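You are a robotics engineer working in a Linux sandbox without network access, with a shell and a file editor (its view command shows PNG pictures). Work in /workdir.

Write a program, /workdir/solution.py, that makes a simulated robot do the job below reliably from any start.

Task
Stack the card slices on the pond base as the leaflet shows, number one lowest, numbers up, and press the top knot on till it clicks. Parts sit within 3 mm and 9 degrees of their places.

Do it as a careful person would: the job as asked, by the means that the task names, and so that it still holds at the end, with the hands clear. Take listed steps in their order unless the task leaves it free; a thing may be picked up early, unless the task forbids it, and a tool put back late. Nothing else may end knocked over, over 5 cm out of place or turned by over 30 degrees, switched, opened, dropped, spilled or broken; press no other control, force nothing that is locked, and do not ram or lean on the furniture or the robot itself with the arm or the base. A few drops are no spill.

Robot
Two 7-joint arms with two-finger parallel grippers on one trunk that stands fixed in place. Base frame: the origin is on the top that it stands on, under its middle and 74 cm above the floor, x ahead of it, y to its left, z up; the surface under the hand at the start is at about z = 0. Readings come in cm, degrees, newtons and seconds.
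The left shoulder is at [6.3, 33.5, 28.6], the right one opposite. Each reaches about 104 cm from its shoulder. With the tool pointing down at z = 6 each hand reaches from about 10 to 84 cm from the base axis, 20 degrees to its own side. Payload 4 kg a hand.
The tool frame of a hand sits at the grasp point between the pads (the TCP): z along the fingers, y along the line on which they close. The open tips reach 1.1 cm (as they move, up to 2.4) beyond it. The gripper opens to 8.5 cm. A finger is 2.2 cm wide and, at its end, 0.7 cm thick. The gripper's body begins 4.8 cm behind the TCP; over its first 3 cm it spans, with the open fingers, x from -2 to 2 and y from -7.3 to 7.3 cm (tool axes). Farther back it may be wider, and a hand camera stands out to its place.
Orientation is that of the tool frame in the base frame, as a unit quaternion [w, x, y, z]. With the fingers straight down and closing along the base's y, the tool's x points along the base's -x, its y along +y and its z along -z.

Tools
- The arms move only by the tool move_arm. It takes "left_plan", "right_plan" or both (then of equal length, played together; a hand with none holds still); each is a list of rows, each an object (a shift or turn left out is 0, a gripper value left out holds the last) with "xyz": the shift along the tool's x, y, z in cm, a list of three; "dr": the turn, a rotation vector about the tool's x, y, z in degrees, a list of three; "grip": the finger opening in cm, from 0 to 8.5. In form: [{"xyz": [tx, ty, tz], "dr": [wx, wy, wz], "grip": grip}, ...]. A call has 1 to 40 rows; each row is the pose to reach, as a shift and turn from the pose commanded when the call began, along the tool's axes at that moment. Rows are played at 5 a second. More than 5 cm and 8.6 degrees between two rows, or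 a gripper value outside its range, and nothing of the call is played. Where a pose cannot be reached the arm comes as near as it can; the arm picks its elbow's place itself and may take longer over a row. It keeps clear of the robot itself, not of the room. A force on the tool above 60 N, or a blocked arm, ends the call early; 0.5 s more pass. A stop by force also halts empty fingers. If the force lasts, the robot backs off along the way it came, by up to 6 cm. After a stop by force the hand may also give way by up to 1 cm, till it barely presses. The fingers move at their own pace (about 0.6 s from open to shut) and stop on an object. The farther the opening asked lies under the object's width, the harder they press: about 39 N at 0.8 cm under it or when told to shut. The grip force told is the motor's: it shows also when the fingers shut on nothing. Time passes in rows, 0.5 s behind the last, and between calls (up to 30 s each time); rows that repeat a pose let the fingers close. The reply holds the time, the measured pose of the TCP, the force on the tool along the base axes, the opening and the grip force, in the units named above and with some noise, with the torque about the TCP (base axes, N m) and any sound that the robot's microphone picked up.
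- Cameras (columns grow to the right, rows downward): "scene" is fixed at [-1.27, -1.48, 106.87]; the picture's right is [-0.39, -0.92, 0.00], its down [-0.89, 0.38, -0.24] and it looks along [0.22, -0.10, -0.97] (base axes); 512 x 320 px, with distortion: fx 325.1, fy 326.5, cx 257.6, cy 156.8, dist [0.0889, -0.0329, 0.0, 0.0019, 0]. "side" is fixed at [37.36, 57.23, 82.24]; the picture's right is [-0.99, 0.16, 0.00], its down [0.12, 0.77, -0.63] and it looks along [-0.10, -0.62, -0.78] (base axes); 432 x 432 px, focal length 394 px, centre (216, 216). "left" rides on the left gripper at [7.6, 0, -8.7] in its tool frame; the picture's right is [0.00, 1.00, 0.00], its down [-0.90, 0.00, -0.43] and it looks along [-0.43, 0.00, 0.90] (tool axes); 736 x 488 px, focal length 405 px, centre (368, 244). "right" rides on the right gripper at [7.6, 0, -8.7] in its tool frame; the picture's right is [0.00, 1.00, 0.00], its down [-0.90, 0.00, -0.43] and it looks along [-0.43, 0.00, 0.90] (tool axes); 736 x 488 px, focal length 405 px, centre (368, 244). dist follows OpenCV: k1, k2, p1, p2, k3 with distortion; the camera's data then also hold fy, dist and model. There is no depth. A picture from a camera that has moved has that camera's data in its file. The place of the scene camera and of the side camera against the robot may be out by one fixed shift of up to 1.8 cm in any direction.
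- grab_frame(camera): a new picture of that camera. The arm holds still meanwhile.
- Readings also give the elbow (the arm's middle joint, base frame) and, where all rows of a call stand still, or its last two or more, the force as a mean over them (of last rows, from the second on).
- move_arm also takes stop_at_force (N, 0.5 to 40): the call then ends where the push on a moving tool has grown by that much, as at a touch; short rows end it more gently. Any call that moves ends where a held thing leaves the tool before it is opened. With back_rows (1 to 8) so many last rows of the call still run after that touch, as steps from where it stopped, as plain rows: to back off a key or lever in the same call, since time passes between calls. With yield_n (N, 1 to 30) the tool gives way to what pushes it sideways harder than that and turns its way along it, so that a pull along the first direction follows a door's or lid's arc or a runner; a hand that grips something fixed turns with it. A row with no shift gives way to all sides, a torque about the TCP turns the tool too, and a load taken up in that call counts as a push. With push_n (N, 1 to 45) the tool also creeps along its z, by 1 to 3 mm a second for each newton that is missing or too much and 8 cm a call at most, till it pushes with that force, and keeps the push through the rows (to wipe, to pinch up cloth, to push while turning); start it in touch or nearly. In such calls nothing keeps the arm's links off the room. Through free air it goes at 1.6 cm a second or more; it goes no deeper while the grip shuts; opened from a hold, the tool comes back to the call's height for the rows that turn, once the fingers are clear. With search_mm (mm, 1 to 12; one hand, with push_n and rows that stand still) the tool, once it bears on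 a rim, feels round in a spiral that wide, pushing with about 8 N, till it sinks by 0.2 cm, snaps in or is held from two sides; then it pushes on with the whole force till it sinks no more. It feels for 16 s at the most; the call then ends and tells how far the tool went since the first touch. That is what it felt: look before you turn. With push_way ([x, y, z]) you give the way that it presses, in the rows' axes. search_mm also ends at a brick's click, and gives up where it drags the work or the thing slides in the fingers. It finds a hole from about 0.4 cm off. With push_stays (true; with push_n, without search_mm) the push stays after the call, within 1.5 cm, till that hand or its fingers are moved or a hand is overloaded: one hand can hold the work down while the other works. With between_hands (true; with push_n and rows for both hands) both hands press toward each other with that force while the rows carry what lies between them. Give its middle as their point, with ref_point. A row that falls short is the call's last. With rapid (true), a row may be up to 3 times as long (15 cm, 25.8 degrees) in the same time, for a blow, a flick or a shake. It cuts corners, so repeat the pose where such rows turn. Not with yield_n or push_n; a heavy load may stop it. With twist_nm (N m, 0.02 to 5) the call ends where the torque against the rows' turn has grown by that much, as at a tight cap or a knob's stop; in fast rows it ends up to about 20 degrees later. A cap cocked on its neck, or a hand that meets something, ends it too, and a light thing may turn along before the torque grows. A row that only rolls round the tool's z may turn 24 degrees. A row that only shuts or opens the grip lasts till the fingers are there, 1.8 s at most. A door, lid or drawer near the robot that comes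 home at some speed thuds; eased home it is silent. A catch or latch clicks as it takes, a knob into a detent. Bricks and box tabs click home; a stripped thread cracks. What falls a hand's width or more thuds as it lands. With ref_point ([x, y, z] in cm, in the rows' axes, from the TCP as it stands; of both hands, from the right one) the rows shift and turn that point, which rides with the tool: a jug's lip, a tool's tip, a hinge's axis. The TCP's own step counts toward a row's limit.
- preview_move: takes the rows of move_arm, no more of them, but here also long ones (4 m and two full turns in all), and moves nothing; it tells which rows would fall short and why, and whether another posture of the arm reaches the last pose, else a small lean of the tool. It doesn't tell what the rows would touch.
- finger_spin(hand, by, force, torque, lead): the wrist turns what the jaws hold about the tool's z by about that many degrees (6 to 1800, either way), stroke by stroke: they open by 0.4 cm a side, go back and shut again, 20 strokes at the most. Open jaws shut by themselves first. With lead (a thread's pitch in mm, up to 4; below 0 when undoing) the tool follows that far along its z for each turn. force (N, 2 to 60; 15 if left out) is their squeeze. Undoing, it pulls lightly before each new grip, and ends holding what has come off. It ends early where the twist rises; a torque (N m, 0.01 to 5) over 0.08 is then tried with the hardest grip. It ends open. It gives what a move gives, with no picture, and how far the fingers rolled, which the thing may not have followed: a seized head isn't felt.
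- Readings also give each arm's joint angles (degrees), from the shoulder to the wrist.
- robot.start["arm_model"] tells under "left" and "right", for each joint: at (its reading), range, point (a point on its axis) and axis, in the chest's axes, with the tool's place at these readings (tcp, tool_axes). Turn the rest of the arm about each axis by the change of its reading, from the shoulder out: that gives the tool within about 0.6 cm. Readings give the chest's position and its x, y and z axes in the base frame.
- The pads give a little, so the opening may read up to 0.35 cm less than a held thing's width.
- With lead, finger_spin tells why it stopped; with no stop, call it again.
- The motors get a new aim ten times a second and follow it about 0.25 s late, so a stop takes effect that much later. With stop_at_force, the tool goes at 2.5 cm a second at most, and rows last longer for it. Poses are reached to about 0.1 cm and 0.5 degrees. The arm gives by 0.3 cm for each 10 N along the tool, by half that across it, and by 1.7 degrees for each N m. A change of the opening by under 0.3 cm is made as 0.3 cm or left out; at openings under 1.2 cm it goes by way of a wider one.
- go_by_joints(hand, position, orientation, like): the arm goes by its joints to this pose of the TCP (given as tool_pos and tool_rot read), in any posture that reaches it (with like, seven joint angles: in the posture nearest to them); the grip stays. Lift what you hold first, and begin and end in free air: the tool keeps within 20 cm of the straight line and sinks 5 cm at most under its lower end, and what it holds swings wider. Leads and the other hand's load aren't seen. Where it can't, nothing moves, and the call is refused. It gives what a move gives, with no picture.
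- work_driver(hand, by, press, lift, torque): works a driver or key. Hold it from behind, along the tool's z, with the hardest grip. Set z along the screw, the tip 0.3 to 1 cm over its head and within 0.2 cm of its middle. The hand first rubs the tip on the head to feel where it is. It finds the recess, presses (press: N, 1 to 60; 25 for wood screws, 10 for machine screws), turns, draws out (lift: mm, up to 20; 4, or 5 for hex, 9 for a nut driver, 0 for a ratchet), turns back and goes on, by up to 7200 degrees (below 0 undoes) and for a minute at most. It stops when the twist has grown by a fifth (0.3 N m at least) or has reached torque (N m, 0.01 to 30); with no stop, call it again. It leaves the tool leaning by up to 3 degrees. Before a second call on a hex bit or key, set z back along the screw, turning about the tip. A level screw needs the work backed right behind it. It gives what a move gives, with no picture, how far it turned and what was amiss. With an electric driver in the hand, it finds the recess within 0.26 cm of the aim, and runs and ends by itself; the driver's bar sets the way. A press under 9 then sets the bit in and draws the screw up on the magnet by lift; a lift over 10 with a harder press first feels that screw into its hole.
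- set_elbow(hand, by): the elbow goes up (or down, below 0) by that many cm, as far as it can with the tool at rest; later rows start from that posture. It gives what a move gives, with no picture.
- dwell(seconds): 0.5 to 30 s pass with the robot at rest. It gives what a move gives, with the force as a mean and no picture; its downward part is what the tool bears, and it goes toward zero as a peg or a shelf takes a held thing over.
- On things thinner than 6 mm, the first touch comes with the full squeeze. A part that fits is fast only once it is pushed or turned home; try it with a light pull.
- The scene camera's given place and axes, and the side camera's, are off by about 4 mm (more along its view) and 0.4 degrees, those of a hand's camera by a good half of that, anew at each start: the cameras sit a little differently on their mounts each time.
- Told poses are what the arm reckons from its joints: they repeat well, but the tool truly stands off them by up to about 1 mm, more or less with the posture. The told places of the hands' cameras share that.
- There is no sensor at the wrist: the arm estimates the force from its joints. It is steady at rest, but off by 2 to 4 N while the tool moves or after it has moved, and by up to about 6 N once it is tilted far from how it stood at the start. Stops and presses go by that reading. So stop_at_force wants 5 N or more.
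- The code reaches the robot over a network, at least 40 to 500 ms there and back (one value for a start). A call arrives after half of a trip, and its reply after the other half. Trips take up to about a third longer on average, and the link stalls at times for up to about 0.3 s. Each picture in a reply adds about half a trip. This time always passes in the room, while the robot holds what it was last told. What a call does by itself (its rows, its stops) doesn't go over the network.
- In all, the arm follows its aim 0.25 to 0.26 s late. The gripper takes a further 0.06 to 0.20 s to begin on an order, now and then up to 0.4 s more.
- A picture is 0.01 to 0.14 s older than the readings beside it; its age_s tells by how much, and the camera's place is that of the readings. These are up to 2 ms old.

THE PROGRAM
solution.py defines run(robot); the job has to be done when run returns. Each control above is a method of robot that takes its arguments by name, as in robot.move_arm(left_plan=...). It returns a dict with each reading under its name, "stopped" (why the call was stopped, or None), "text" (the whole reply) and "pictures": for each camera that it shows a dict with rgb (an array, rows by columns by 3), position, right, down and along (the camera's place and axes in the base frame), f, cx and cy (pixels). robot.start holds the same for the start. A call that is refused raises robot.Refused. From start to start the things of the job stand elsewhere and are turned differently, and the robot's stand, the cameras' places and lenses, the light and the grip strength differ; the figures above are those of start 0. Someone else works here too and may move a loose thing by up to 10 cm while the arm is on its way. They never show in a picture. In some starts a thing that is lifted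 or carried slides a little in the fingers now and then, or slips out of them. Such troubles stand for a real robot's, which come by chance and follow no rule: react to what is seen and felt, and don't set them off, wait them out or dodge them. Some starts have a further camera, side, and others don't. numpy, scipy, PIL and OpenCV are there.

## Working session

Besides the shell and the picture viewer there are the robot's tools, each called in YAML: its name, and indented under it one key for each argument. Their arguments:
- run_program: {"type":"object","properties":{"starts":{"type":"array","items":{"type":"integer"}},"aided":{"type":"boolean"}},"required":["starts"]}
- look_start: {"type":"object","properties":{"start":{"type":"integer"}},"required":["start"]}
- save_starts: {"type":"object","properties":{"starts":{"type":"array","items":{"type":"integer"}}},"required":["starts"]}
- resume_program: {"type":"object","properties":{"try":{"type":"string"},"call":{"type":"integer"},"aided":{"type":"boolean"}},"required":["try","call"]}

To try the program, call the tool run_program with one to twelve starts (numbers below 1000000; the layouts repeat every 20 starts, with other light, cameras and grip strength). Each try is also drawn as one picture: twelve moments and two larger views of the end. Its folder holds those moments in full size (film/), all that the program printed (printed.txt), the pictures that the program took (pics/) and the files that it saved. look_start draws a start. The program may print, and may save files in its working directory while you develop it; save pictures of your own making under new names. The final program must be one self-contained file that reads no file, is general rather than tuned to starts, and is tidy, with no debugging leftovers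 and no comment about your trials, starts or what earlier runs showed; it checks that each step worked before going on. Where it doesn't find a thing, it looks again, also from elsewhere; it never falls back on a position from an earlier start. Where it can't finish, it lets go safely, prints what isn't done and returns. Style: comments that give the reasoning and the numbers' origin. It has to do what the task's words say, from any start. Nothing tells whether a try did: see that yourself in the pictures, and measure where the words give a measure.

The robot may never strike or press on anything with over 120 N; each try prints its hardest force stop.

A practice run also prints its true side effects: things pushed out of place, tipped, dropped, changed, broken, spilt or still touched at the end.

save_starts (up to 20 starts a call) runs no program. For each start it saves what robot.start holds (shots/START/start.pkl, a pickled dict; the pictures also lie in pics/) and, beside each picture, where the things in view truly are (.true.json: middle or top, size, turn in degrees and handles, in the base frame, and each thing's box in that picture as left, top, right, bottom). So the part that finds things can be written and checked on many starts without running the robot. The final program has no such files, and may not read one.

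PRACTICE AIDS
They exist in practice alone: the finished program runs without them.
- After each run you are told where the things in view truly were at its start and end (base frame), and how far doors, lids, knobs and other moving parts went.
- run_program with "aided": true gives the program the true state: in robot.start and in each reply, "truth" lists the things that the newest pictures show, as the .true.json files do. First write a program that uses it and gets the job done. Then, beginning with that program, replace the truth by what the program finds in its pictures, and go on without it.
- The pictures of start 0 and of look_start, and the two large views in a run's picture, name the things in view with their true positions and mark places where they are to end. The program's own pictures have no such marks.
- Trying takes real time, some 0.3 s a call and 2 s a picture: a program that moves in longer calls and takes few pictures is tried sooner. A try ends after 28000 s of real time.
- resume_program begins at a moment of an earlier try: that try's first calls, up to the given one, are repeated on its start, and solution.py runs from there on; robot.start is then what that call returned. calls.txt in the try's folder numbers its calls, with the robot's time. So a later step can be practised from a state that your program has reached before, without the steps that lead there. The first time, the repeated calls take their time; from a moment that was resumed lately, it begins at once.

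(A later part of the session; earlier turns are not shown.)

```bash
cd /workdir; cat parts/60_arm.py 
```

```text
# --------------------------------------------------------------------------
# Moving an arm.
# --------------------------------------------------------------------------

ROW_SHIFT, ROW_TURN = 4.5, 8.0                   # a row may have 5 cm and 8.6 degrees
OVER_POST = BOARD[2] + POND[2] + PEG_TOP + 3.0   # long ways are made above this height
CLEAR = 1.3                                      # the distance kept from things on the way, where there is room
TOUCH = 7.0                                      # N; the force reading is off by up to 4 N while the arm moves


class Setback(Exception):
    """A step did not work out."""


def lifted(T, by):
    return shift(z=by) @ T


def straight(start, goal, step=ROW_SHIFT):
    distance, angle = gap(start, goal)
    count = int(max(1, np.ceil(distance / step), np.ceil(angle / ROW_TURN)))
    return [between(start, goal, (i + 1) / count) for i in range(count)]


class Arm:
    def __init__(self, robot, side, world):
        self.robot, self.side, self.world = robot, side, world
        self.outward = 1 if side == "left" else -1
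        model = robot.start["arm_model"][side]
        self.limits = np.array(model["range"])
        self.signs = np.array([-self.outward, 1, self.outward, 1, self.outward, 1, self.outward])  # mirror images
        self.shoulder = np.array(robot.start["chest position"]) + [*model["point"][0][:2], 0]
        # Nearer the shoulder the upper arm would stand upright, and the elbow could swing out any way from there.
        self.park = hand_pose((47, 40 * self.outward, 42), 110 * self.outward)
        self.other = None
        self.load, self.held = None, None   # the number of the part in the hand and its pose in the tool frame
        self.sounds = ""                    # all that was heard
        self.mount = MOUNT
        self.bias = np.zeros(3)             # from the tool's reading to where the camera's data have it
        self.note(robot.start)
        self.at = self.real                 # the commanded pose, from which rows count

    def note(self, reply):
        w, x, y, z = reply[self.side + "_tool_rot"]
        self.real = pose(reply[self.side + "_tool_pos"] + self.bias, Rotation.from_quat([x, y, z, w]).as_matrix())
        self.joints = np.array(reply[self.side + "_joint angles"])
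        self.opening = reply[self.side + "_opening"]
        self.force = np.array(reply[self.side + "_contact_force"])  #DBG
        self.squeeze = reply[self.side + "_finger_force"]
        self.sounds += str(reply.get("heard") or "")

    def order(self, control, **arguments):
        try:
            reply = control(**arguments)
        except self.robot.Refused as refusal:
            raise Setback(f"the robot refused ({refusal})") from refusal
        self.note(reply)
        return reply

    def picture(self):
        return self.robot.grab_frame(camera=self.side)["pictures"][self.side]

    def look(self):
        view = View(self.picture(), self.mount, self.opening)
        change = (view.tool - self.real)[:3, 3] / 2  # by halves, as readings scatter by 0.2 mm
        self.bias, self.at, self.real = self.bias + change, pose(change) @ self.at, view.tool
        return view.without([apply(view.tool @ self.held, s) for s in solids_of(self.load)]) if self.load else view

    def posture(self, T):
        """The joint angles for a pose with the elbow straight up, or None if it is out of reach."""
        way = T[:3, 3] - WRIST * T[:3, 2] - self.shoulder
        length = np.linalg.norm(way)
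        cos = (length**2 - UPPER_ARM**2 - FOREARM**2) / (2 * UPPER_ARM * FOREARM)
        if abs(cos) >= 1:
            return None
        bend = np.arccos(cos)
        lean = np.arccos(way[2] / length) - np.arctan2(FOREARM * np.sin(bend), UPPER_ARM + FOREARM * cos)
        heading, lean, bend = np.degrees([np.arctan2(way[1], way[0]), lean, bend])
        M = (turn("z", heading) @ turn("y", lean + bend)).T @ T
        side = np.degrees(np.arctan2(M[1, 2], M[0, 2]))
        flex = tilt_of(M)
        roll = np.degrees(np.arctan2(M[0, 1] - M[1, 0], -M[0, 0] - M[1, 1]))  # of the fifth and last joint together
        if abs(side) > 90 and flex < 60:  # a nearly straight wrist bends backwards rather than turning round
            side, flex = wrap(side + 180), -flex
        q = np.r_[heading, lean, 0, bend, side, flex, roll - side] * self.signs
        return q if (q[:6] > self.limits[:6, 0] + 2).all() and (q[:6] < self.limits[:6, 1] - 2).all() else None

    def chain(self, q):
        """The frames of the elbow, the wrist and the tool at these joint angles."""
        a = q * self.signs
        elbow = pose(self.shoulder) @ turn("z", a[0]) @ turn("y", a[1]) @ turn("z", a[2]) @ shift(z=UPPER_ARM)
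        wrist = elbow @ turn("y", a[3]) @ shift(z=FOREARM)
        return elbow, wrist, wrist @ turn("z", a[4]) @ turn("y", a[5]) @ turn("z", a[6] + 180) @ shift(z=WRIST)

    def strain(self, T):
        """A cost for nearing a joint's limit or a straight wrist, where the arm follows badly."""
        q = self.posture(T)
        if q is None:
            return np.inf
        # With a straight wrist the fifth and last joints share one axis, and the elbow makes up for it.
        roll = abs(q[6] + q[4] * np.interp(abs(q[5]), (10, 25), (1, 0)))
        if max(roll, abs(q[6] + q[4])) > 165:
            return np.inf
        return 0.1 * (max(roll - 125, 0) + max(abs(q[4]) - 80, 0) + 0.6 * max(25 - q[5], 0) + max(q[5] - 100, 0)
                      + 3 * max(q[3] - 136, 0) + max(35 - q[3], 0))

    def bulk(self, q):
        """The arm as a row of balls."""
        elbow, wrist, tool = self.chain(q)
        links = [self.shoulder, elbow[:3, 3], wrist[:3, 3], apply(tool, (0, 0, -10))]
        return np.concatenate([balls(np.linspace(a, b, 12), 6.0) for a, b in zip(links, links[1:])]
                              + [balls(apply(tool, [(0, 0, -3), (5, 0, -11)]), 8.0)])

    def obstacles(self, but=None):
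        return Obstacles(self.world, self.other.bulk(self.other.joints), but or self.load)

    def polar(self, T):
        """A pose as the wrist's bearing and distance from the shoulder, the TCP's height, and a lean and roll."""
        x, y, _ = T[:3, 3] - WRIST * T[:3, 2] - self.shoulder
        bearing = np.degrees(np.arctan2(y, x))
        M = turn("z", -bearing) @ T @ turn("x", 180)
        lean = unit(np.cross(UP, M[:3, 2])) * np.radians(tilt_of(M))
        return np.r_[bearing, np.hypot(x, y), T[2, 3], lean[:2], yaw_of(rotation(-lean) @ M[:3, :3])]

    def swing(self, start, goal, bulge):
        """Rows that swing about the shoulder, so that the wrist keeps its distance and doesn't wind up."""
        first, last = self.polar(start), self.polar(goal)
        rows, before = [start], start
        for share in np.linspace(0, 1, 160)[1:]:
            bearing, distance, height, x, y, roll = first + share * (last - first)
            distance += bulge * np.sin(np.pi * share)
            T = (pose(self.shoulder) @ turn("z", bearing) @ pose((distance, 0, 0), rotation((x, y, 0)))
                 @ turn("z", roll) @ turn("x", 180) @ shift(z=WRIST))
            T[2, 3] = height
            distance, angle = gap(rows[-1], T)
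            if distance > ROW_SHIFT or angle > ROW_TURN:
                rows.append(before)
            before = T
        return rows[1:] + [goal]

    def route(self, start, goal, hand, obstacles):
        """Rows from start to goal that keep the hand clear, or None: straight if it is near, else up and over."""
        def room(T):
            return min(obstacles.room(hand, T), obstacles.air(hand, T))

        def is_clear(first, rows, least):
            """Whether the rows keep about as much room as the ends of the way have."""
            steps = [T for a, b in zip([first] + rows, rows) for T in straight(a, b, 2.3)]
            needed = min(0.7 * least, least, CLEAR) - 0.05
            return all(self.posture(T) is not None and room(T) >= needed for T in steps)

        def way_up(T, extra):
            """A pose at travelling height: right over T, else aslant, else well aside."""
            rise = max(OVER_POST + extra - hand.lowest(T), 0.01)
            tops = (pose(way) @ T for far in (0, 0.3 * rise, 0.7 * rise, 12) for way in ring(far, far, rise, n=8 if far else 1))
            return next((top for top in tops if room(top) > 0.3 and is_clear(T, straight(T, top), room(T))), None)

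        if room(goal) < 0.05:
            return None
        distance, angle = gap(start, goal)
        if distance < 14 and angle < 35 and is_clear(start, straight(start, goal), min(room(start), room(goal))):
            return straight(start, goal)
        for extra in (0, 6, 14):
            top, over = way_up(start, extra), way_up(goal, extra)
            for bulge in (0, 7, -7) if top is not None and over is not None else ():
                rows = self.swing(top, over, bulge)
                if is_clear(top, rows, max(min(room(top), room(over)), 0.4)):
                    return straight(start, top) + rows + straight(over, goal)
        return None

    def plan_of(self, poses):
        moves = [inv(self.at) @ T for T in poses]
        return [{"xyz": D[:3, 3].tolist(), "dr": np.degrees(rotvec(D[:3, :3])).tolist()} for D in moves]

    def reaches(self, poses):
        """Ask the robot, which also knows where it would meet itself."""
        picked = np.unique(np.linspace(0, len(poses) - 1, 40).round().astype(int))
        try:
            reply = self.robot.preview_move(**{self.side + "_plan": self.plan_of([poses[i] for i in picked])})
        except self.robot.Refused:
            return False
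        return "fall short" not in reply["text"]

    def has_strayed(self, goal):
        return np.greater(gap(self.real, goal), (1.0, 3.0)).any()

    def play(self, poses, grip=None, **options):
        """Go through these poses, in as many calls as it takes, unless the arm is stopped or falls short."""
        while True:
            count = 1
            while count < min(40, len(poses)) and gap(self.at, poses[count])[1] < 160:
                count += 1
            plan, goal = self.plan_of(poses[:count]), poses[count - 1]
            if grip is not None:
                plan[0]["grip"] = float(np.clip(grip, 0, FULL_OPEN))
            stopped = self.order(self.robot.move_arm, **{self.side + "_plan": plan}, **options)["stopped"]
            # Each move ends about 0.5 mm off at random, so the reading only nudges what is known to be commanded.
            arrived = not stopped and np.less(gap(self.real, goal), (0.4, 1.5)).all()
            self.at = between(goal, self.real, 0.2) if arrived else self.real
            if self.load and (self.squeeze < 3 or "left the tool" in (stopped or "")):
                self.load = None
                raise Setback("it slipped out of the fingers")
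            if stopped or count == len(poses) or self.has_strayed(goal):
                return stopped
            poses = straight(self.at, poses[count]) + poses[count + 1:]

    def move(self, poses, grip=None):
        """A move through free air, which has to arrive."""
        stopped = self.play(poses, grip)
        if stopped or self.has_strayed(poses[-1]):
            raise Setback(f"the {self.side} hand did not arrive ({stopped or 'it fell short'})")

    def feel(self, goal, step=0.5):
        """Go slowly until the hand arrives or meets something. Gives the distance that is left."""
        self.play(straight(self.at, goal, step) + [goal], stop_at_force=TOUCH)
        return gap(self.real, goal)[0]

    def travel(self, goal, grip=None):
        hand = Hand(max(self.opening, grip or 0), self.load, self.held)
        rows = self.route(self.at, goal, hand, self.obstacles())
        if rows is None:
            raise Setback(f"the {self.side} hand has no free way")
        self.move(rows, grip)

    def rise(self, by):
        self.move(straight(self.at, lifted(self.at, by), 2.0))

    def downwards(self):
        """In the tool's axes."""
        return (-self.at[2, :3]).tolist()

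    def set_grip(self, opening):
        self.play([self.at], opening)

    def elbow_off(self, wanted):
        return gap(self.chain(self.joints)[0], self.chain(wanted)[0])[0]

    def raise_elbow(self):
        """The plans count on an elbow that is up, but it drifts as the arm moves, and a wall is near."""
        wanted = self.posture(self.at)
        if wanted is not None and self.elbow_off(wanted) > 9:
            with contextlib.suppress(Setback):
                self.order(self.robot.set_elbow, hand=self.side, by=20)
                self.at = self.real

    def untwist(self):
        """Bring an arm that is in another posture into the usual one. The hand swings, so it must be high up."""
        wound_up = self.strain(self.at) == np.inf  # near half a turn of the wrist, it is unclear which way leads back
        goal = pose(self.at[:3, 3], self.park[:3, :3]) if wound_up else self.at
        wanted = self.posture(goal)
        if wanted is not None and (wound_up or self.elbow_off(wanted) > 12 or abs(self.joints - wanted).max() > 60):
            x, y, z, w = Rotation.from_matrix(goal[:3, :3]).as_quat()
            with contextlib.suppress(Setback):
                self.order(self.robot.go_by_joints, hand=self.side, position=goal[:3, 3].tolist(),
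                           orientation=[w, x, y, z], like=wanted.tolist())
                self.at = self.real

    def retire(self):
        if gap(self.at, self.park)[0] > 2:
            self.travel(self.park)
            self.raise_elbow()
            self.untwist()
```

```bash
cd /workdir; cat parts/70_plan.py 
```

```text
# --------------------------------------------------------------------------
# Choosing a grasp that works both where a part lies and where it has to go.
# --------------------------------------------------------------------------

HOVER, LOOK = 5.0, 13.0   # distances from which the hand looks at a part before it takes it
RELEASE = 0.9             # how much wider than a part the fingers open to let it go
NUDGE = 4.0               # how far a part that can't be taken is pushed: the room that a finger needs, and some
EASY_REACH = np.array([36.0, 0.0, 0.0])


class Grasp:
    """The tool's pose in a part's frame, the width between the pads and a cost for how poorly it holds."""

    def __init__(self, tool, width, cost=0.0, exact=True):
        self.tool, self.width, self.cost = tool, width, cost
        self.exact = exact  # else it only serves to lay the part down somewhere better


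def pitched(pitch, width):
    """The tool pitched about the closing line, camera upwards, with the pads' lowest corners at height 0.

    A pitched pad reaches deep only near that corner, so the line of touch (x = 0) is put there.
    """
    side, inset = (1 if pitch >= 0 else -1), np.interp(abs(pitch), (0, 10, 20, 45, 70), (PAD_HALF, 0.8, 0.5, 0, -0.5))
    return shift(side * inset) @ turn("y", pitch) @ DOWN @ shift(side * PAD_HALF, 0, -tip_reach(width))


def slice_grasps(number, T):
    """Slices are taken by their edge where they are widest; anywhere else the fingers would squeeze them out."""
    upper = inv(T) @ face_up(T)
    up = (T @ upper)[2, :3]
    if number in BODY:
        headings, width = (0, 180), 2 * BODY[number][2]
    else:
        level = np.degrees(np.arctan2(up[1], up[0]))  # closing along the line that it leans about
        headings, width = [*range(0, 360, 15), level, level + 180], 2 * DISC[number]
    for heading in headings:
        frame = upper @ shift(*middle_of(number)) @ turn("z", heading)
        slope = np.degrees(np.arcsin((T @ frame)[2, 1]))
        # A pad must not rest on an eye, which stands 38 degrees off the beak's line.
        cost = 4 * (number == EYES and 7 < abs(wrap(2 * heading)) / 2 < 70)
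        for roll in [0] + ([-slope / 2, -0.75 * slope, -slope] if abs(slope) > 6 else []):
            sin, cos = abs(np.sin(np.radians(roll))), np.cos(np.radians(roll))
            across = width * cos + THICK * sin
            # Pitched farther with the camera down, the hand would see the slice edge on.
            for pitch in (-30, -20, -10, 0, 10, 20, 30, 40, 50, 55, 60, 65):
                for bite in (0.82, 0.62, 0.42):  # how far down the wall the pads reach
                    tool = frame @ turn("x", roll) @ shift(z=THICK / 2 - bite - width / 2 * sin) @ pitched(pitch, across)
                    yield Grasp(tool, across, cost + 0.06 * abs(pitch) + 0.4 * abs(roll) + 14 * (0.82 - bite),
                                exact=T[2, 2] > 0 and abs(roll) < 8 and bite > 0.5)


def knot_grasps(T):
    """The knot is taken across its barrel, with the pads clear of its foot; failing that, any way."""
    reach, barrel = tip_reach(2 * KNOT_RADIUS), np.outer(np.linspace(0, KNOT_SHOULDER, 15), UP)
    up = np.degrees(np.arctan2(T[2, 1], T[2, 0]))
    pad = np.array([(-PAD_HALF, 0, reach), (PAD_HALF, 0, reach)])
    for round_it in ((0, -15, 15, -30, 30) if tilt_of(T) > 30 else range(0, 360, 30)):
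        for slant in range(0, 101, 10):  # between the fingers and the knot's axis
            for flip in (0, 180):
                axes = turn("y", slant) @ DOWN @ turn("z", flip)
                for beyond in (0.7, 0.5):  # how far the pads pass the knot's axis
                    corners = apply(axes, pad)
                    place = shift(-beyond - corners[:, 0].min() if slant else 0, 0, 0.2 - corners[:, 2].min())
                    tool = turn("z", up + round_it) @ place @ axes
                    line = apply(inv(tool), barrel)
                    touch = KNOT_SHOULDER * np.mean((abs(line[:, 0]) < PAD_HALF - 0.1) & (line[:, 2] < reach - 0.1))
                    if touch > 0.4:
                        yield Grasp(tool, 2 * KNOT_RADIUS, 5 * (1.2 - touch) + 0.02 * slant + 5 * (0.7 - beyond))
    for yaw in range(0, 360, 15):
        frame = inv(T) @ pose(centre_of(KNOT, T)) @ turn("z", yaw)
        skew, width = abs(frame[2, 1]), np.ptp(apply(inv(frame), knot_solid())[:, 1])  # skew 1: from end to end
        for pitch in (0, -15, 15, -30, 30, 45):
            for beyond in (0.65, 0.4):
                cost = 25 * skew * (1 - skew) + 3 * skew + 0.06 * abs(pitch) + 10 * (0.65 - beyond)
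                yield Grasp(frame @ shift(z=-beyond) @ pitched(pitch, width), width, cost, exact=False)


def seat_targets(number, world):
    """The poses on the post as (cost, pose). The knot is round and may sit any way round."""
    return [(0, world.seat(number) @ turn("z", yaw)) for yaw in (range(0, 360, 15) if number == KNOT else [0])]


def clutter(world, but):
    """The places, seen from above, of all that a part should keep away from if it is to be easy to take."""
    things = [apply(T, SKIN[number][::4]) for number, T in world.parts.items() if number != but]
    things += [apply(world.base, spaced(share * POND_RIM, 1.0)) for share in (1.0, 0.6, 0.2)]
    things += [apply(world.board, spaced(rectangle(*BOARD), 1.0)), apply(world.leaflet, spaced(leaflet_solid()[4:], 1.0))]
    return cKDTree(np.concatenate(things)[:, :2])


def fallen(number, T):
    """Where a tilted slice comes to lie: it tips over about its lowest edge."""
    skin = apply(T, SKIN[number])
    edge = pose(skin[np.argmin(skin[:, 2])])
    level = rotation(unit(np.cross(face_up(T)[:3, 2], UP)) * np.radians(tilt_of(face_up(T))))
    return T if number == KNOT else edge @ pose(rot=level) @ inv(edge) @ T


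def rest_targets(number, world):
    """For a grasp, the poses in which to let the part go on the most open spots within easy reach.

    A slice that lay face down is stood on its edge and a little beyond, so that it falls face up.
    If this grasp doesn't allow that, it is laid down as it was, but where the next grasp may.
    """
    near, grid = clutter(world, number), table_grid(0, 1, (24, 46, -38, 39)).reshape(-1, 3)
    grid[:, 2] = world.ground(grid)
    worth = np.minimum(near.query(grid[:, :2])[0], 9) - 0.08 * np.linalg.norm(grid - world.base[:3, 3], axis=1)
    steepest = np.degrees(np.arctan(np.ptp(SKIN[number][:, 0]) / THICK)) - 9  # safely short of its point of balance
    spots = []
    for _ in range(4):
        spots.append((worth.max(), grid[np.argmax(worth)]))
        worth[np.linalg.norm(grid - spots[-1][1], axis=1) < 10] = -np.inf

    def targets(grasp):
        leans = []
        for pitch in range(-75, 76, 5):
            T = hand_pose((0, 0, 0), 0, pitch) @ inv(grasp.tool)
            tilt = min(tilt_of(T), abs(tilt_of(T) - 90)) if number == KNOT else tilt_of(T)
            bottom = apply(T, SKIN[number])[:, 2].min()
            drop = max(bottom - hand_of(grasp.width).lowest(T @ grasp.tool), 0) + 0.1
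            if (tilt < steepest or tilt > 172) and drop < 4:
                T = shift(*-centre_of(number, fallen(number, T))[:2], drop - bottom) @ T
                leans.append((0.1 * tilt + 25 * (tilt > 90) + 2 * drop + 0.03 * abs(pitch), T, fallen(number, T)))
        found = []
        for (cost, T, flat), (value, spot), yaw in itertools.product(
                sorted(leans, key=lambda lean: lean[0])[:8], spots, range(0, 360, 30)):
            move = pose(spot) @ turn("z", yaw)
            room = near.query(apply(move @ flat, SKIN[number][::8])[:, :2])[0].min()
            # A long slice is easiest to put on if it already points the right way.
            askew = abs(wrap(yaw_of(move @ flat) - yaw_of(world.base))) * (number in BODY)
            if room > 0.6:
                found.append((cost + 0.4 * (spots[0][0] - value) + 2 * max(2.5 - room, 0) + 0.01 * askew, move @ T))
        return sorted(found, key=lambda target: target[0])
    return targets


class Plan:
    def __init__(self, arm, grasp, opening, final):
        self.arm, self.grasp, self.opening = arm, grasp, opening
        self.final = final   # whether it ends on the post
        self.target = self.way = None


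def backed(T, by):
    return T @ shift(z=-by)


def over_post(T, part):
    """The hand's pose T, lifted till a part that it holds at that pose is higher than the post."""
    return lifted(T, max(OVER_POST - part[2, 3], 0))


def way_out(number, T, world, hand):
    """The hand's poses as it takes up a part: out from under the duck's body, then up, over the post if that is near."""
    skin = apply(T, SKIN[number][::3])

    def is_covered(points):
        return (world.support(points + PEG_TOP * UP, margin=0.3) > np.maximum(world.ground(points, 0.3), points[:, 2]) + 0.5).any()

    slides = (far * way for far in range(12) for way in ring(1, 1, n=12))
    free = pose(next((slide for slide in slides if not is_covered(skin + slide)), 0) + 0.2 * UP) @ hand
    lift = max(OVER_POST - T[2, 3], HOVER) if np.linalg.norm((T - world.base)[:2, 3]) < 5 else HOVER
    return straight(hand, free, 1.0) + straight(free, lifted(free, lift), 1.7)


def pose_cost(arm, obstacles, hands, T, others):
    """A cost for having the hand at T and at the other poses on its way; infinite if it can't be there."""
    cost = max(arm.strain(P) for P in [T] + others)
    if cost == np.inf or min(obstacles.air(hand, T) for hand in hands) < 0.08:
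        return np.inf
    room = min(obstacles.room(hands[0], P) for P in [T] + others)
    return cost + 4 * max(0.9 - room, 0) + 15 * max(0.45 - room, 0) if room > 0.1 else np.inf


def pick_cost(plan, number, T, obstacles):
    pick, hands = T @ plan.grasp.tool, (hand_of(plan.opening), hand_of(plan.grasp.width))
    cost = pose_cost(plan.arm, obstacles, hands, pick, [backed(pick, HOVER), backed(pick, LOOK), lifted(pick, LOOK)])
    return cost if cost < np.inf and hands[0].room(pick, balls(apply(T, SKIN[number]))) > 0.15 else np.inf


def best_target(arm, obstacles, grasp, targets, short=0.0):
    """The cost and pose of the best of the targets, each (cost, pose), if the hand may stop so far short of it."""
    best, hands = (np.inf, None), (hand_of(grasp.width + RELEASE), hand_of(grasp.width))
    for cost, T in targets:
        if cost < best[0]:
            place = T @ grasp.tool
            others = [over_post(place, T)] + ([] if obstacles.world.on_post(T) else [backed(place, LOOK)])
            cost += pose_cost(arm, obstacles, hands, lifted(place, short), others)
            if cost < best[0]:
                best = (cost, T)
    return best


def repeat_cost(arm, T, tried):
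    """What has been tried before, each (arm, pose), did not work out; so something else is better."""
    return 3 * sum(by is arm and np.less(gap(P, T), (1.5, 14)).all() for by, P in tried)


def plans(number, final, arms, world, tried):
    """Ways to take a loose part to the post or to an open spot, the best first."""
    T, seats, rests = world.parts[number], seat_targets(number, world), rest_targets(number, world)
    grasps = [g for g in (knot_grasps(T) if number == KNOT else slice_grasps(number, T)) if g.exact or not final]
    obstacles = {arm: Obstacles(world, arm.other.bulk(arm.other.posture(arm.other.park)), number) for arm in arms}
    queue = []
    for arm in arms:
        for grasp in grasps:
            pick = T @ grasp.tool
            if pick[2, 2] < -0.35:  # the hand comes from above
                # Other things equal, the nearer arm, and a hand that need not turn far.
                cost = grasp.cost - 0.03 * arm.outward * T[1, 3] + 0.005 * gap(arm.at, pick)[1]
                cost += repeat_cost(arm, pick, tried)
                for slack, extra in ((1.6, 0), (0.7, 2)):
                    queue.append((cost + extra, len(queue), Plan(arm, grasp, min(grasp.width + slack, FULL_OPEN), final)))
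    heapq.heapify(queue)
    while queue:  # the costs that take long to work out are added only to plans that still lead
        cost, index, plan = heapq.heappop(queue)
        arm, grasp = plan.arm, plan.grasp
        if plan.target is None:
            cost += pick_cost(plan, number, T, obstacles[arm])
            if cost < np.inf:
                extra, plan.target = best_target(arm, obstacles[arm], grasp, seats if final else rests(grasp))
                if plan.target is not None:
                    heapq.heappush(queue, (cost + extra, index, plan))
            continue
        pick, place = T @ grasp.tool, plan.target @ grasp.tool
        there = arm.route(arm.at, backed(pick, LOOK), hand_of(max(plan.opening, arm.opening)), obstacles[arm])
        on = there and arm.route(way_out(number, T, world, pick)[-1], over_post(place, plan.target),
                                 Hand(grasp.width, number, inv(grasp.tool)), obstacles[arm])
        if on:
            plan.way = there + straight(there[-1], pick) + on + straight(on[-1], place)
            yield plan


def nudges(number, T, arms, world, tried):
    """Ways to push a part into the open with the shut fingers, as (arm, from, to), the best first.

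    The fingers push with their flat outer side, which stays upright however far the hand leans to keep off the duck.
    A slice that stands on its edge is pushed high up on its face, so that it falls over.
    """
    points, standing = apply(T, SKIN[number]), number in SLICES and abs(T[2, 2]) < 0.2
    near, shut = clutter(world, number), [hand_of(0)]
    obstacles = {arm: Obstacles(world, arm.other.bulk(arm.other.posture(arm.other.park)), number) for arm in arms}
    low, high, middle = points[:, 2].min(), points[:, 2].max(), points.mean(0)
    heights, options = [high - 1.1] if standing else np.linspace(low + 0.3, high - 0.5, 3), []
    for way, length in itertools.product(ring(1, 1, n=24), (NUDGE, NUDGE / 2)):
        across, ahead = np.cross(way, UP), [points + share * length * way for share in (0.25, 0.5, 0.75, 1)]
        # It may climb the board's edge, but the pond is loose and must not be pushed along.
        if max((world.support(p + 0.6 * UP, margin=-DOUBT) - p[:, 2]).max() for p in ahead) > BOARD[2] + 0.1:
            continue
        rooms = np.minimum(near.query(np.array(ahead)[..., :2])[0], 3)
        cost = 0.25 * np.linalg.norm((middle + length * way - EASY_REACH)[:2]) - np.sum(rooms.min(1) + rooms.mean(1)) - length
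        cost += 20 * standing * abs(across @ T[:3, 2])
        for height, off in itertools.product(heights, (0, -0.7, 0.7, -1.3, 1.3)):
            met = points[(points[:, 2] > height) & (points[:, 2] < height + PAD_LENGTH)]
            aim = np.r_[met[:, :2].mean(0), height] + off * across
            aside, along = abs((points - aim) @ across), (points - aim) @ way
            in_line = aside < aside.min() + PAD_HALF
            rear = along[in_line].min()
            if points[in_line & (along < rear + 0.8), 2].max() < height + 0.25:  # the fingers would ride up its face
                continue
            for arm, flip, pitch in itertools.product(arms, (90, -90), (0, -20, 20, 40, 60, 75)):
                heading = np.degrees(np.arctan2(way[1], way[0])) + flip
                start = pose(aim + (rear - 1.7) * way) @ turn("z", heading) @ pitched(pitch, 0)
                extra = height - low + 2 * abs(off) + 0.05 * abs(pitch) - 0.03 * arm.outward * middle[1]
                options.append((cost + extra + repeat_cost(arm, start, tried), arm, start, pose((length + 1) * way) @ start))
    for _, arm, start, end in sorted(options, key=lambda option: option[0]):
        way = [start] + straight(start, end, 1.5)
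        if (all(pose_cost(arm, obstacles[arm], shut, P, [backed(P, HOVER), backed(P, LOOK)]) < 8 for P in way)
                and min(shut[0].room(P, balls(points)) for P in (start, backed(start, HOVER / 2))) > 0.2):
            yield arm, start, end
```

```bash
cd /workdir; cat parts/80_job.py; cat dev/hooks.py
```

```text
# --------------------------------------------------------------------------
# The job.
# --------------------------------------------------------------------------

SURVEY_HEIGHT = 34.0   # well over the leaflet, whose place isn't known at first
SQUEEZE = 1.3          # the fingers press hardest from 0.8 cm under a thing's width
MOST_STEPS = 24        # for one part; it takes 2 if all goes well, and 8 if it is dropped and lands face down


class GiveUp(Exception):
    """The job can't be finished."""


def name_of(number):
    return "the top knot" if number == KNOT else f"slice {number}"


def spun_like(T, other):
    """The round knot's pose T, turned about its own axis to be most like another."""
    x = (inv(T) @ other)[:2, :2]
    return T @ turn("z", np.degrees(np.arctan2(x[1, 0] - x[0, 1], x[0, 0] + x[1, 1])))


class Job:
    def __init__(self, robot):
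        self.world = World()
        left, right = self.arms = [Arm(robot, side, self.world) for side in ("left", "right")]
        left.other, right.other = right, left
        self.arm = left       # the one that works; the other waits out of its way
        self.trust = {}       # how sure each loose part's pose is
        self.sighted = None   # the arm and the hand's pose for which the post's place was last measured
        self.tried = []       # the picks so far for the part that is next, each (arm, pose)
        self.misses = 0       # failed tries to put on the part that is held
        self.clicked = False

    def use(self, arm):
        self.arm = arm.other
        arm.other.retire()
        self.arm = arm

    # ---- Looking about.

    def lookouts(self):
        """Arms and poses from which to see the table; the first four show all of it."""
        for x, ys, turned in ((33, (42, 12), 0), (42, (24, 0), 50), (24, (18, -4), -30), (42, (42,), -40)):
            for arm in self.arms:
                for y in ys:
                    yield arm, hand_pose((x, y * arm.outward, SURVEY_HEIGHT), (90 + turned) * arm.outward, 8)

    def visit(self, arm, T):
        """Bring an open hand to a lookout, if it can get there."""
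        try:
            self.use(arm)
            arm.travel(T, FULL_OPEN)
            return True
        except Setback:
            return False

    def get_ready(self):
        for arm in self.arms:
            arm.play(straight(arm.at, lifted(arm.at, max(SURVEY_HEIGHT - arm.at[2, 3], 0))), FULL_OPEN)
        for arm in sorted(self.arms, key=lambda arm: -arm.outward * arm.at[1, 3]):
            arm.untwist()
            with contextlib.suppress(Setback):
                arm.retire()

    def survey(self):
        """Calibrate the cameras and find the board, the leaflet, the base and the loose parts."""
        world, pictures, mounts = self.world, [], {arm: [] for arm in self.arms}
        for arm, T in self.lookouts():
            if not self.visit(arm, T):
                continue
            pictures.append((arm, arm.picture(), arm.opening))
            mounts[arm].append(camera_mount(*pictures[-1][1:]))
            arm.mount = max(mounts[arm], key=lambda entry: entry[1])[0]
            if len(pictures) < 4 or not all(mounts.values()):
                continue
            views = [View(picture, arm.mount, opening) for arm, picture, opening in pictures]
            board, base = find_board(views), find_base(views, world.stack)
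            leaflet = None if board is None else find_leaflet(views, board)
            if base is not None and leaflet is not None:
                world.board, world.leaflet, world.base = board, leaflet, base
                for view in views:
                    self.study(view)
                dbg_world(self)  #DBG
                return
        raise GiveUp("the pond base, its board or the leaflet was not found")

    def masked(self, view):
        """The view without the posts and the leaflet, which has pictures of the parts."""
        world = self.world
        return view.without([apply(world.base, s) for s in post_solids()] + [apply(world.leaflet, leaflet_solid())])

    def study(self, view, lost=None):
        """Bring the loose parts up to date with a picture. Gives the numbers of those that it shows."""
        world, view = self.world, self.masked(view)
        self.trust = {number: min(trust, 0.95) for number, trust in self.trust.items()}  # things may have been moved
        found = find_slices(view, SLICES[world.stack:], world)
        seen = [number for number in found if self.accept(view, number, *found[number])]
        if lost in SLICES and (lost not in seen or found[lost][0] < 0.9):
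            steep = find_slices(view, [lost], world, STANDING).get(lost)
            seen += [lost] * bool(steep and (lost not in seen or steep[0] > found[lost][0]) and self.accept(view, lost, *steep))
        knot = find_knot(view, world)
        return seen + [KNOT] * bool(knot and self.accept(view, KNOT, *knot))

    def accept(self, view, number, merit, T):
        """Take a finding for true unless a surer one speaks against it. Near pictures count more."""
        parts, middle = self.world.parts, centre_of(number, T)
        trust = merit + 0.005 * view.scale(middle)
        rivals = [n for n, P in parts.items() if np.linalg.norm(centre_of(n, P) - middle) < 1.5]
        if any(self.trust[n] > trust for n in rivals) or (number in parts and trust < min(self.trust[number], 0.85)):
            return number in rivals
        for n in rivals:
            del parts[n]
        self.world.note(number, T)
        self.trust[number] = trust
        return True

    def check_post(self, number, views):
        """Whether these views show the part on the post. It counts as stacked only if it is right down."""
        world, seat = self.world, self.world.seat(number)
        T = find_on_post([view.without([apply(world.base, s) for s in post_solids()]) for view in views], number, world)
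        dbg_post(self, number, T)  #DBG
        if T is None:
            return False
        seated = T[2, 3] - seat[2, 3] < 0.3 and (self.clicked if number == KNOT else gap(seat, T)[1] < 6)
        if seated:
            world.stack = number
        else:
            world.parts[number], self.trust[number] = T, 1.0
        return True

    def tries_at(self, number):
        """How often a hand has gone for a loose part at about the place where it is now."""
        here = centre_of(number, self.world.parts[number])
        return sum(np.linalg.norm(T[:3, 3] - here) < 3.5 for _, T in self.tried)

    def search(self, number):
        """Find a part that fell or was moved: under the hand, on the post, then from ever farther lookouts."""
        world, near, seen = self.world, self.arm.at[:3, 3], []
        self.arm.set_grip(FULL_OPEN)

        def is_found(views):
            seen.extend(views)
            return any([number in self.study(view, number) for view in views]) and self.trust.get(number, 0) > 0.92

        if is_found([self.arm.look()]):
            return
        stops = sorted(self.lookouts(), key=lambda entry: np.linalg.norm(entry[1][:3, 3] - near))
        stops.insert(0 if np.linalg.norm((near - world.post_top())[:2]) < 10 else 4, None)
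        for stop in stops:
            if stop is None:
                upright = hand_pose(world.post_top(), 90 * self.arm.outward)
                views = self.sights(upright)
                if self.check_post(number, views):
                    return
            else:
                views = [self.arm.look()] if self.visit(*stop) else []
            if is_found(views):
                return
        # A doubtful finding is worth one near look. After that, a slice that stands on its edge is pushed over.
        if number in SLICES and (number not in world.parts or self.tries_at(number)):
            T = find_standing([self.masked(view) for view in seen], number, world)
            if T is not None:
                self.nudge(number, T)
                return
        if number not in world.parts:
            raise GiveUp(f"{name_of(number)} was not found")

    # ---- Measuring where the post is.

    def sights(self, place):
        """Pictures of the post from both sides, with the hand turned much as at that place."""
        arm, top, views = self.arm, self.world.post_top(), []
        upright = pose(rot=rotation(unit(np.cross(place[:3, 2], -UP)) * np.radians(180 - tilt_of(place)))) @ place
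        hand, obstacles = Hand(arm.opening, arm.load, arm.held), arm.obstacles()
        for side in sorted((6, -6), key=lambda side: side * (arm.at[:3, 3] - top) @ place[:3, 1]):
            for share, aside in itertools.product((0, 0.3, 0.6, 1), (1, 0.6)):
                rot = between(place, upright, share)[:3, :3]
                # In the camera's frame the post's top is to stand beside the fingers, and 6 cm beyond them.
                T = pose(top - rot @ apply(MOUNT, (aside * side, -1.5, 19)), rot)
                rows = arm.strain(T) < 5 and arm.route(arm.at, T, hand, obstacles)
                if rows and arm.reaches(rows):
                    arm.move(rows)
                    views.append(arm.look())
                    break
        return views

    def sight(self, place):
        """A hole has 0.4 mm of play, and an arm is off by 1 mm or more. So measure with the arm as it will stand."""
        world = self.world
        if self.sighted and self.sighted[0] is self.arm and gap(self.sighted[1], place)[1] < 25:
            return
        views = [view.without(world.loose_solids()) for view in self.sights(place)]
        found = fit(base_edges(world.stack), world.base, views, (0.3, 0.3, 0.1, 0.1, 0.1, 1.0), 0.4, 8, pivot=PEG_TOP * UP)
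        dbg_base(self, found)  #DBG
        if quality(found) < 0.5:
            if not self.arm.load:
                self.survey()
            raise Setback("the post is not seen where it was")
        world.base, self.sighted = found.pose, (self.arm, place)

    # ---- Taking a part.

    def choose(self, number):
        """A plan that ends on the post or, failing that, on a spot where the part can be taken afresh; or None."""
        for final in (True, False):
            for plan in itertools.islice(plans(number, final, self.arms, self.world, self.tried), 12):
                self.use(plan.arm)
                if plan.arm.reaches(plan.way):
                    dbg_plan(self, number, plan, final)  #DBG
                    return plan
                print("  refused by preview", plan.arm.side, plan.grasp.cost)  #DBG
        return None

    def refit(self, number, views):
        """A loose part's pose from near pictures, with its merit."""
        T, pivot = self.world.parts[number], middle_of(number)
        if number == KNOT:
            found = fit(knot_edges, T, views, (0.3, 0.3, 0.3, 8.0, 8.0, 8.0), 0.2, pivot=pivot)
            if quality(found) < 0.9:  # from afar, its two ends look much alike
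                found = max(found, fit_knot(views, centre_of(KNOT, found.pose)), key=quality)
        else:
            found = fit_slice(views, T, number, reach=0.25)
        return found.pose, merit_of(found, number, views, self.world)

    def approach(self, number, plan):
        """Bring open fingers round a part, looking on the way, for somebody may move it. Gives its pose, or None."""
        world, arm, tool, views = self.world, self.arm, plan.grasp.tool, []
        for distance in (LOOK, HOVER):
            before = world.parts[number]
            arm.travel(backed(before @ tool, distance), plan.opening)
            if distance == LOOK:
                arm.raise_elbow()
            views.append(arm.look())
            T, merit = self.refit(number, views)
            dbg_part(self, number, T, merit)  #DBG
            if merit < 0.7:
                del world.parts[number]
            self.study(views[-1])
            if merit < 0.7:
                return None
            T = spun_like(T, before) if number == KNOT else T
            world.note(number, T)
            self.trust[number] = merit + 0.1
            change = gap(before @ tool, world.parts[number] @ tool)
            if np.greater(change, (1.5, 12)).any() or (np.greater(change, (0.3, 5)).any() and pick_cost(
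                    plan, number, world.parts[number], arm.obstacles(number)) == np.inf):
                print("  replan %.2f moved %.2f %.1f" % (merit, *change))  #DBG
                return None
        left = arm.feel(T @ tool)
        found = fit(edges_in_hand(number), T, [arm.look()], (0.15, 0.15, 0.05, 2.0, 2.0, 3.0), 0.25, pivot=middle_of(number))
        dbg_part(self, number, found.pose, quality(found))  #DBG
        del world.parts[number]
        if left < 0.3 and quality(found) > 0.55 and gap(found.pose @ tool, T @ tool)[0] < 0.4:
            return found.pose
        print("  backing off", left)  #DBG
        arm.move(straight(arm.at, backed(arm.at, LOOK)))
        return None

    def take(self, number):
        world = self.world
        plan = self.choose(number) if self.tries_at(number) < 5 else None
        if plan is None:
            self.nudge(number, world.parts[number])
            return
        arm, grasp = self.arm, plan.grasp
        self.tried.append((arm, world.parts[number] @ grasp.tool))
        if plan.final and not world.on_post(world.parts[number]):
            self.sight(plan.target @ grasp.tool)  # now, so that the part is carried no longer than need be
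        T = self.approach(number, plan) if number in world.parts else None
        if T is None:
            return
        arm.set_grip(grasp.width - SQUEEZE)
        print("  grip", number, "width %.2f opening %.2f" % (grasp.width, arm.opening), arm.squeeze, arm.force)  #DBG
        if arm.squeeze < 3 or abs(arm.opening - grasp.width) > 0.7:
            raise Setback("the fingers did not close on it")
        arm.load, arm.held = number, inv(arm.real) @ T
        self.misses = 0 if plan.final else 3
        arm.move(way_out(number, T, world, arm.at))
        self.weigh_up()

    def weigh_up(self):
        """Measure how the part sits between the fingers, where it may have slid."""
        arm = self.arm
        view = arm.look()
        found = find_in_hand(view.from_tool(), arm.load, arm.held)
        dbg_held(self, arm, found)  #DBG
        if quality(found) < 0.6:
            self.misses = 3
            raise Setback("it is not made out between the fingers")
        arm.held = found.pose
        return view

    def nudge(self, number, T):
        """Push a part that no hand can take to where it lies flat and has more room."""
        for arm, start, end in itertools.islice(nudges(number, T, self.arms, self.world, self.tried), 12):
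            self.use(arm)
            rows = arm.route(arm.at, backed(start, HOVER), hand_of(arm.opening), arm.obstacles())
            if rows and arm.reaches(rows + [start, end]):
                print("  nudge", arm.side, start[:3, 3], end[:3, 3])  #DBG
                arm.move(rows, 0)
                self.world.parts.pop(number, None)
                self.tried.append((arm, start))
                if arm.feel(start) < 0.3:
                    arm.feel(end)
                print("  nudged", arm.real[:3, 3], arm.force)  #DBG
                arm.play(straight(arm.at, backed(arm.at, LOOK)))
                return
        raise GiveUp(f"no hand can get at {name_of(number)}")

    # ---- Putting it down.

    def target_for(self, targets):
        """The best of the targets for the part as it is held, or None. If a finger lands first, it drops the last 2 mm."""
        arm = self.arm
        return best_target(arm, arm.obstacles(), Grasp(inv(arm.held), arm.opening), targets, 0.2)[1]

    def let_go(self):
        self.arm.load = None
        self.arm.set_grip(self.arm.opening + RELEASE)

    def lay_down(self):
        arm = self.arm
        targets = [(cost + repeat_cost(arm, T @ inv(arm.held), self.tried), T)
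                   for cost, T in rest_targets(arm.load, self.world)(Grasp(inv(arm.held), arm.opening))]
        while (target := self.target_for(targets)) is not None:
            place = target @ inv(arm.held)
            rows = arm.route(arm.at, lifted(place, 2), Hand(arm.opening, arm.load, arm.held), arm.obstacles())
            if rows and arm.reaches(rows + [place]):
                print("  lay down", target[:3, 3], "tilt %.0f lean %.0f" % (tilt_of(target), 180 - tilt_of(place)))  #DBG
                arm.move(rows)
                arm.feel(place)
                self.let_go()
                arm.move(straight(arm.at, backed(arm.at, LOOK), 2.0))
                return
            targets = [(cost, T) for cost, T in targets if not np.less(gap(T, target), (5, 40)).all()]
        raise Setback("there is no room to lay it down")

    def line_up(self, number):
        """Bring the held part just over the post's tip. Gives the hand's pose at the seat, or None if it can't get there."""
        world, arm = self.world, self.arm
        seat = self.target_for(seat_targets(number, world))
        if seat is None:
            return None
        self.sight(seat @ inv(arm.held))
        seat = spun_like(world.seat(number), seat) if number == KNOT else world.seat(number)
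        above = world.post_top()[2] - seat[2, 3] + 0.8
        arm.travel(lifted(seat @ inv(arm.held), above + 1.5))
        view = self.weigh_up()
        found = fit(base_edges(world.stack), world.base, [view], (0.1, 0.1, 0.1, 0.1, 0.1, 0.5), 0.2, 3, pivot=PEG_TOP * UP)
        print("  base check %.2f" % quality(found), found.seen, (found.pose - world.base)[:3, 3])  #DBG
        if found.seen[0] > 0.15 and found.score[0] < 0.4:
            raise Setback("the base has been moved")
        seat = spun_like(seat, arm.at @ arm.held) if number == KNOT else seat
        if self.target_for([(0, seat)]) is None:
            return None
        place = seat @ inv(arm.held)
        arm.move(straight(arm.at, lifted(place, above)))
        dbg_thread(self, arm, lifted(place, above))  #DBG
        return place

    def thread(self, place):
        """Guide a slice down the post to its seat; let go of early, it would tip and jam."""
        left = self.arm.feel(place)
        print("  thread left %.2f" % left, self.arm.force, "off", (self.arm.real - place)[:3, 3])  #DBG
        return left < 0.6

    def press(self, place):
        """Push the knot down till it clicks. If it lands beside the peg, the hand feels round for it."""
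        arm = self.arm
        arm.sounds = ""
        left = arm.feel(place, 0.2)
        print("  knot left %.2f" % left, (arm.real - place)[:3, 3], arm.force)  #DBG
        try:
            for force in (12, 20, 30):  # push fits take 6 to 30 N
                if "snap" not in arm.sounds:
                    search = {"search_mm": 4} if (arm.real - place)[2, 3] > 0.6 else {}
                    arm.play([arm.at] * 8, push_n=force, push_way=arm.downwards(), **search)
                    print("  push", force, search, (arm.real - place)[:3, 3], arm.force, arm.sounds)  #DBG
        finally:
            self.clicked = "snap" in arm.sounds
        return self.clicked

    def put_on(self, number):
        arm = self.arm
        place = self.line_up(number) if self.misses < 3 else None
        if place is None:
            self.lay_down()
        elif self.press(place) if number == KNOT else self.thread(place):
            self.let_go()
            arm.play(straight(arm.at, lifted(arm.at, 6), 2.0))
            self.check_post(number, [self.arm.look()])
        else:
            raise Setback("it caught on the post")

    # ---- The whole.

    def recover(self):
        """After a setback: let go of what is not held properly and get the hand up, straight off the post."""
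        arm = self.arm
        self.sighted, self.misses = None, self.misses + 1
        with contextlib.suppress(Setback):
            if not arm.load and arm.squeeze > 3:
                self.let_go()
            arm.rise(max(OVER_POST - Hand(arm.opening, arm.load, arm.held).lowest(arm.at), 0))

    def add(self, number):
        """Get the next part onto the post, doing at each step what its present state calls for."""
        self.sighted, self.tried = None, []
        for _ in range(MOST_STEPS):
            try:
                if self.arm.load:
                    self.put_on(number)
                elif number in self.world.parts:
                    self.take(number)
                else:
                    self.search(number)
            except Setback as setback:
                print(f"{name_of(number)}: {setback}; trying again")
                self.recover()
            if self.world.stack == number:
                return
        raise GiveUp(f"{name_of(number)} would not go on")

    def clear_hands(self):
        """Lay down what is still held, and take both hands well away from the work."""
        with contextlib.suppress(Setback):
            if self.arm.load:
                self.lay_down()
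        with contextlib.suppress(Setback):
            if self.arm.load:
                self.arm.feel(lifted(self.arm.at, -self.arm.at[2, 3]))
                self.let_go()
        self.recover()
        for arm in (self.arm.other, self.arm):
            with contextlib.suppress(Setback):
                arm.retire()


def run(robot):
    job = Job(robot)
    try:
        job.get_ready()
        job.survey()
        for number in PARTS:
            job.add(number)
        print("Done: all twelve slices are stacked and the top knot has clicked.")
    except (GiveUp, Setback) as trouble:
        print(f"Stopped, since {trouble}. Not put on: {', '.join(map(name_of, PARTS[job.world.stack:]))}.")
    finally:
        job.clear_hands()
# debugging hooks, appended to the parts in the development build
import sys,pickle,traceback,time
np.set_printoptions(precision=2,suppress=True,linewidth=200)
NUM={(7.4,4.0):1,(9.4,5.2):2,(10.8,5.8):3,(11.8,5.6):4,(12.0,4.8):5,(11.9,3.6):6,(3.0,3.0):7,(3.8,3.8):8,(6.2,4.5):9,(4.8,4.8):10,(4.4,4.4):11,(3.3,3.3):12,(1.8,1.8):13,(42.0,19.3):'L',(66.0,31.0):'B',(17.6,12.8):'P'}
class Rec:
    def __init__(s,robot):
        s.r=robot;s.log=[];s.start=robot.start;s.Refused=robot.Refused;s.truth={};s.n=0;s.t=0;s.eat(robot.start)
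    def eat(s,rep):
        for t in rep.get('truth',[]):
            k=NUM.get(tuple(t['size'][:2]))
            if k: s.truth[k]=t
        s.t=rep.get('time_s',s.t)
    def __getattr__(s,n):
        f=getattr(s.r,n)
        def g(**k):
            s.n+=1
            if s.n>CAP: raise KeyboardInterrupt
            hit=harness(s,n,k)
            rep=f(**k)
            if hit: rep['stopped']='the held thing left the tool (harness)'
            pass; s.eat(rep); s.log.append((s.n,n,k,rep))
            msg=[l.split("so far")[-1] for l in rep['text'].split(']]')[-1].split('\n') if l.strip() and "so far" not in l]+[l for l in rep['text'].split('\n') if 'leant' in l]
            if n=='preview_move' and 'fall short' in rep['text']: print('    [%d preview]'%s.n,rep['text'].split('(',1)[1][:70])
            if n!='grab_frame' and n!='preview_move' and msg: print('    [%d %s]'%(s.n,n),' | '.join(m[:75] for m in msg))
            return rep
        return g
REC=None; JOB=None; DROP=0.0; CAP=800
_init=Job.__init__
def _keep(self,robot):
    global JOB,RNG; _init(self,robot); JOB=self; RNG=np.random.default_rng(int(sum(p['rgb'].sum() for p in robot.start['pictures'].values()))%100000)
Job.__init__=_keep
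DROPS={}
def harness(s,n,k):
    arm=JOB.arm
    if n!='move_arm' or not arm.load or not DROP: return False
    rows=k.get(arm.side+'_plan')
    if not rows or 'grip' in rows[0] or 'push_n' in k or DROPS.get(arm.load,0)>=1: return False
    if RNG.random()>DROP*min(len(rows)/(40 if 'stop_at_force' in k else 12),1): return False
    i=int(RNG.integers(len(rows))); rows[i]['grip']=min(arm.opening+.5,8.5); del rows[i+2:]
    DROPS[arm.load]=DROPS.get(arm.load,0)+1
    print('  [%d] HARNESS drops %d'%(s.n,arm.load)); return True
def _true(k,T):
    t=REC.truth.get(k)
    if not t: return ''
    xs=np.concatenate(solids_of(k)); c=apply(T,(xs.min(0)+xs.max(0))/2)
    return 'err %s yaw %.1f tilt %.1f/%.1f'%(c-t['centre'],wrap(yaw_of(T)-t['yaw']),tilt_of(T),t.get('tilt',0))
def dbg_world(job):
    w=job.world; print('base',w.base[:3,3],round(yaw_of(w.base),1),'leaflet',w.leaflet[:2,3],'board',w.board[:2,3])
    for k in sorted(w.parts): print('  part',k,w.parts[k][:3,3],'%.2f'%job.trust[k],_true(k,w.parts[k]))
def dbg_plan(job,k,p,final):
    pk=job.world.parts[k]@p.grasp.tool
    print('[%d t=%.0f] PLAN %d %s %s at %s cost %.1f lean %.0f/%.0f'%(REC.n,REC.t,k,p.arm.side,'' if final else 'RELAY',job.world.parts[k][:3,3],p.grasp.cost,180-tilt_of(pk),180-tilt_of(p.target@p.grasp.tool)))
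def dbg_part(job,k,T,merit): print('  [%d] refit merit %.2f'%(REC.n,merit),T[:3,3],'tilt %.1f'%tilt_of(T),_true(k,T))
def dbg_held(job,arm,f):
    D=f.pose@inv(arm.held); c=middle_of(arm.load)
    print('  [%d] held q %.2f seen %s shift'%(REC.n,quality(f),f.seen),apply(f.pose,c)-apply(arm.held,c),'turn',np.degrees(rotvec(D[:3,:3])),'open %.2f'%arm.opening,_true(arm.load,arm.real@f.pose))
def dbg_base(job,f):
    t=REC.truth.get('P'); top=apply(f.pose,PEG_TOP*UP); e=''
    if t: e='err %s'%(top-apply(pose(t['centre'])@turn('z',t['yaw']),(-POND[3],0,7.6)))
    print('  [%d] base q %.2f'%(REC.n,quality(f)),f.seen,'moved',top-apply(job.world.base,PEG_TOP*UP),'yaw %.1f'%yaw_of(f.pose),e)
def dbg_post(job,k,T):
    if T is None: print('  [%d] not on post'%REC.n)
    else: print('  [%d] on post'%REC.n,(inv(job.world.seat(k))@T)[:3,3],'%.1f'%gap(job.world.seat(k),T)[1],'true',REC.truth[k]['centre'] if k in REC.truth else '')
def dbg_thread(job,arm,above): print('  [%d] above off'%REC.n,(arm.real-above)[:3,3],'%.2f'%gap(arm.real,above)[1],'force',arm.force,'q',arm.joints.round())
_run=run
def run(robot):
    global REC
    out=sys.stdout; sys.stdout=open('log.txt','w',buffering=1); REC=Rec(robot)
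    try: _run(REC)
    except BaseException: traceback.print_exc(file=sys.stdout)
    finally:
        print('TRUE',' '.join('%s:%s/%d/%d'%(k,REC.truth[k]['centre'][2],REC.truth[k]['yaw'],REC.truth[k].get('tilt',0)) for k in range(1,14) if k in REC.truth))
        print('END calls',REC.n,'t',REC.t,'cpu',time.process_time())
        pickle.dump((REC.start,REC.log),open('log.pkl','wb'))
```

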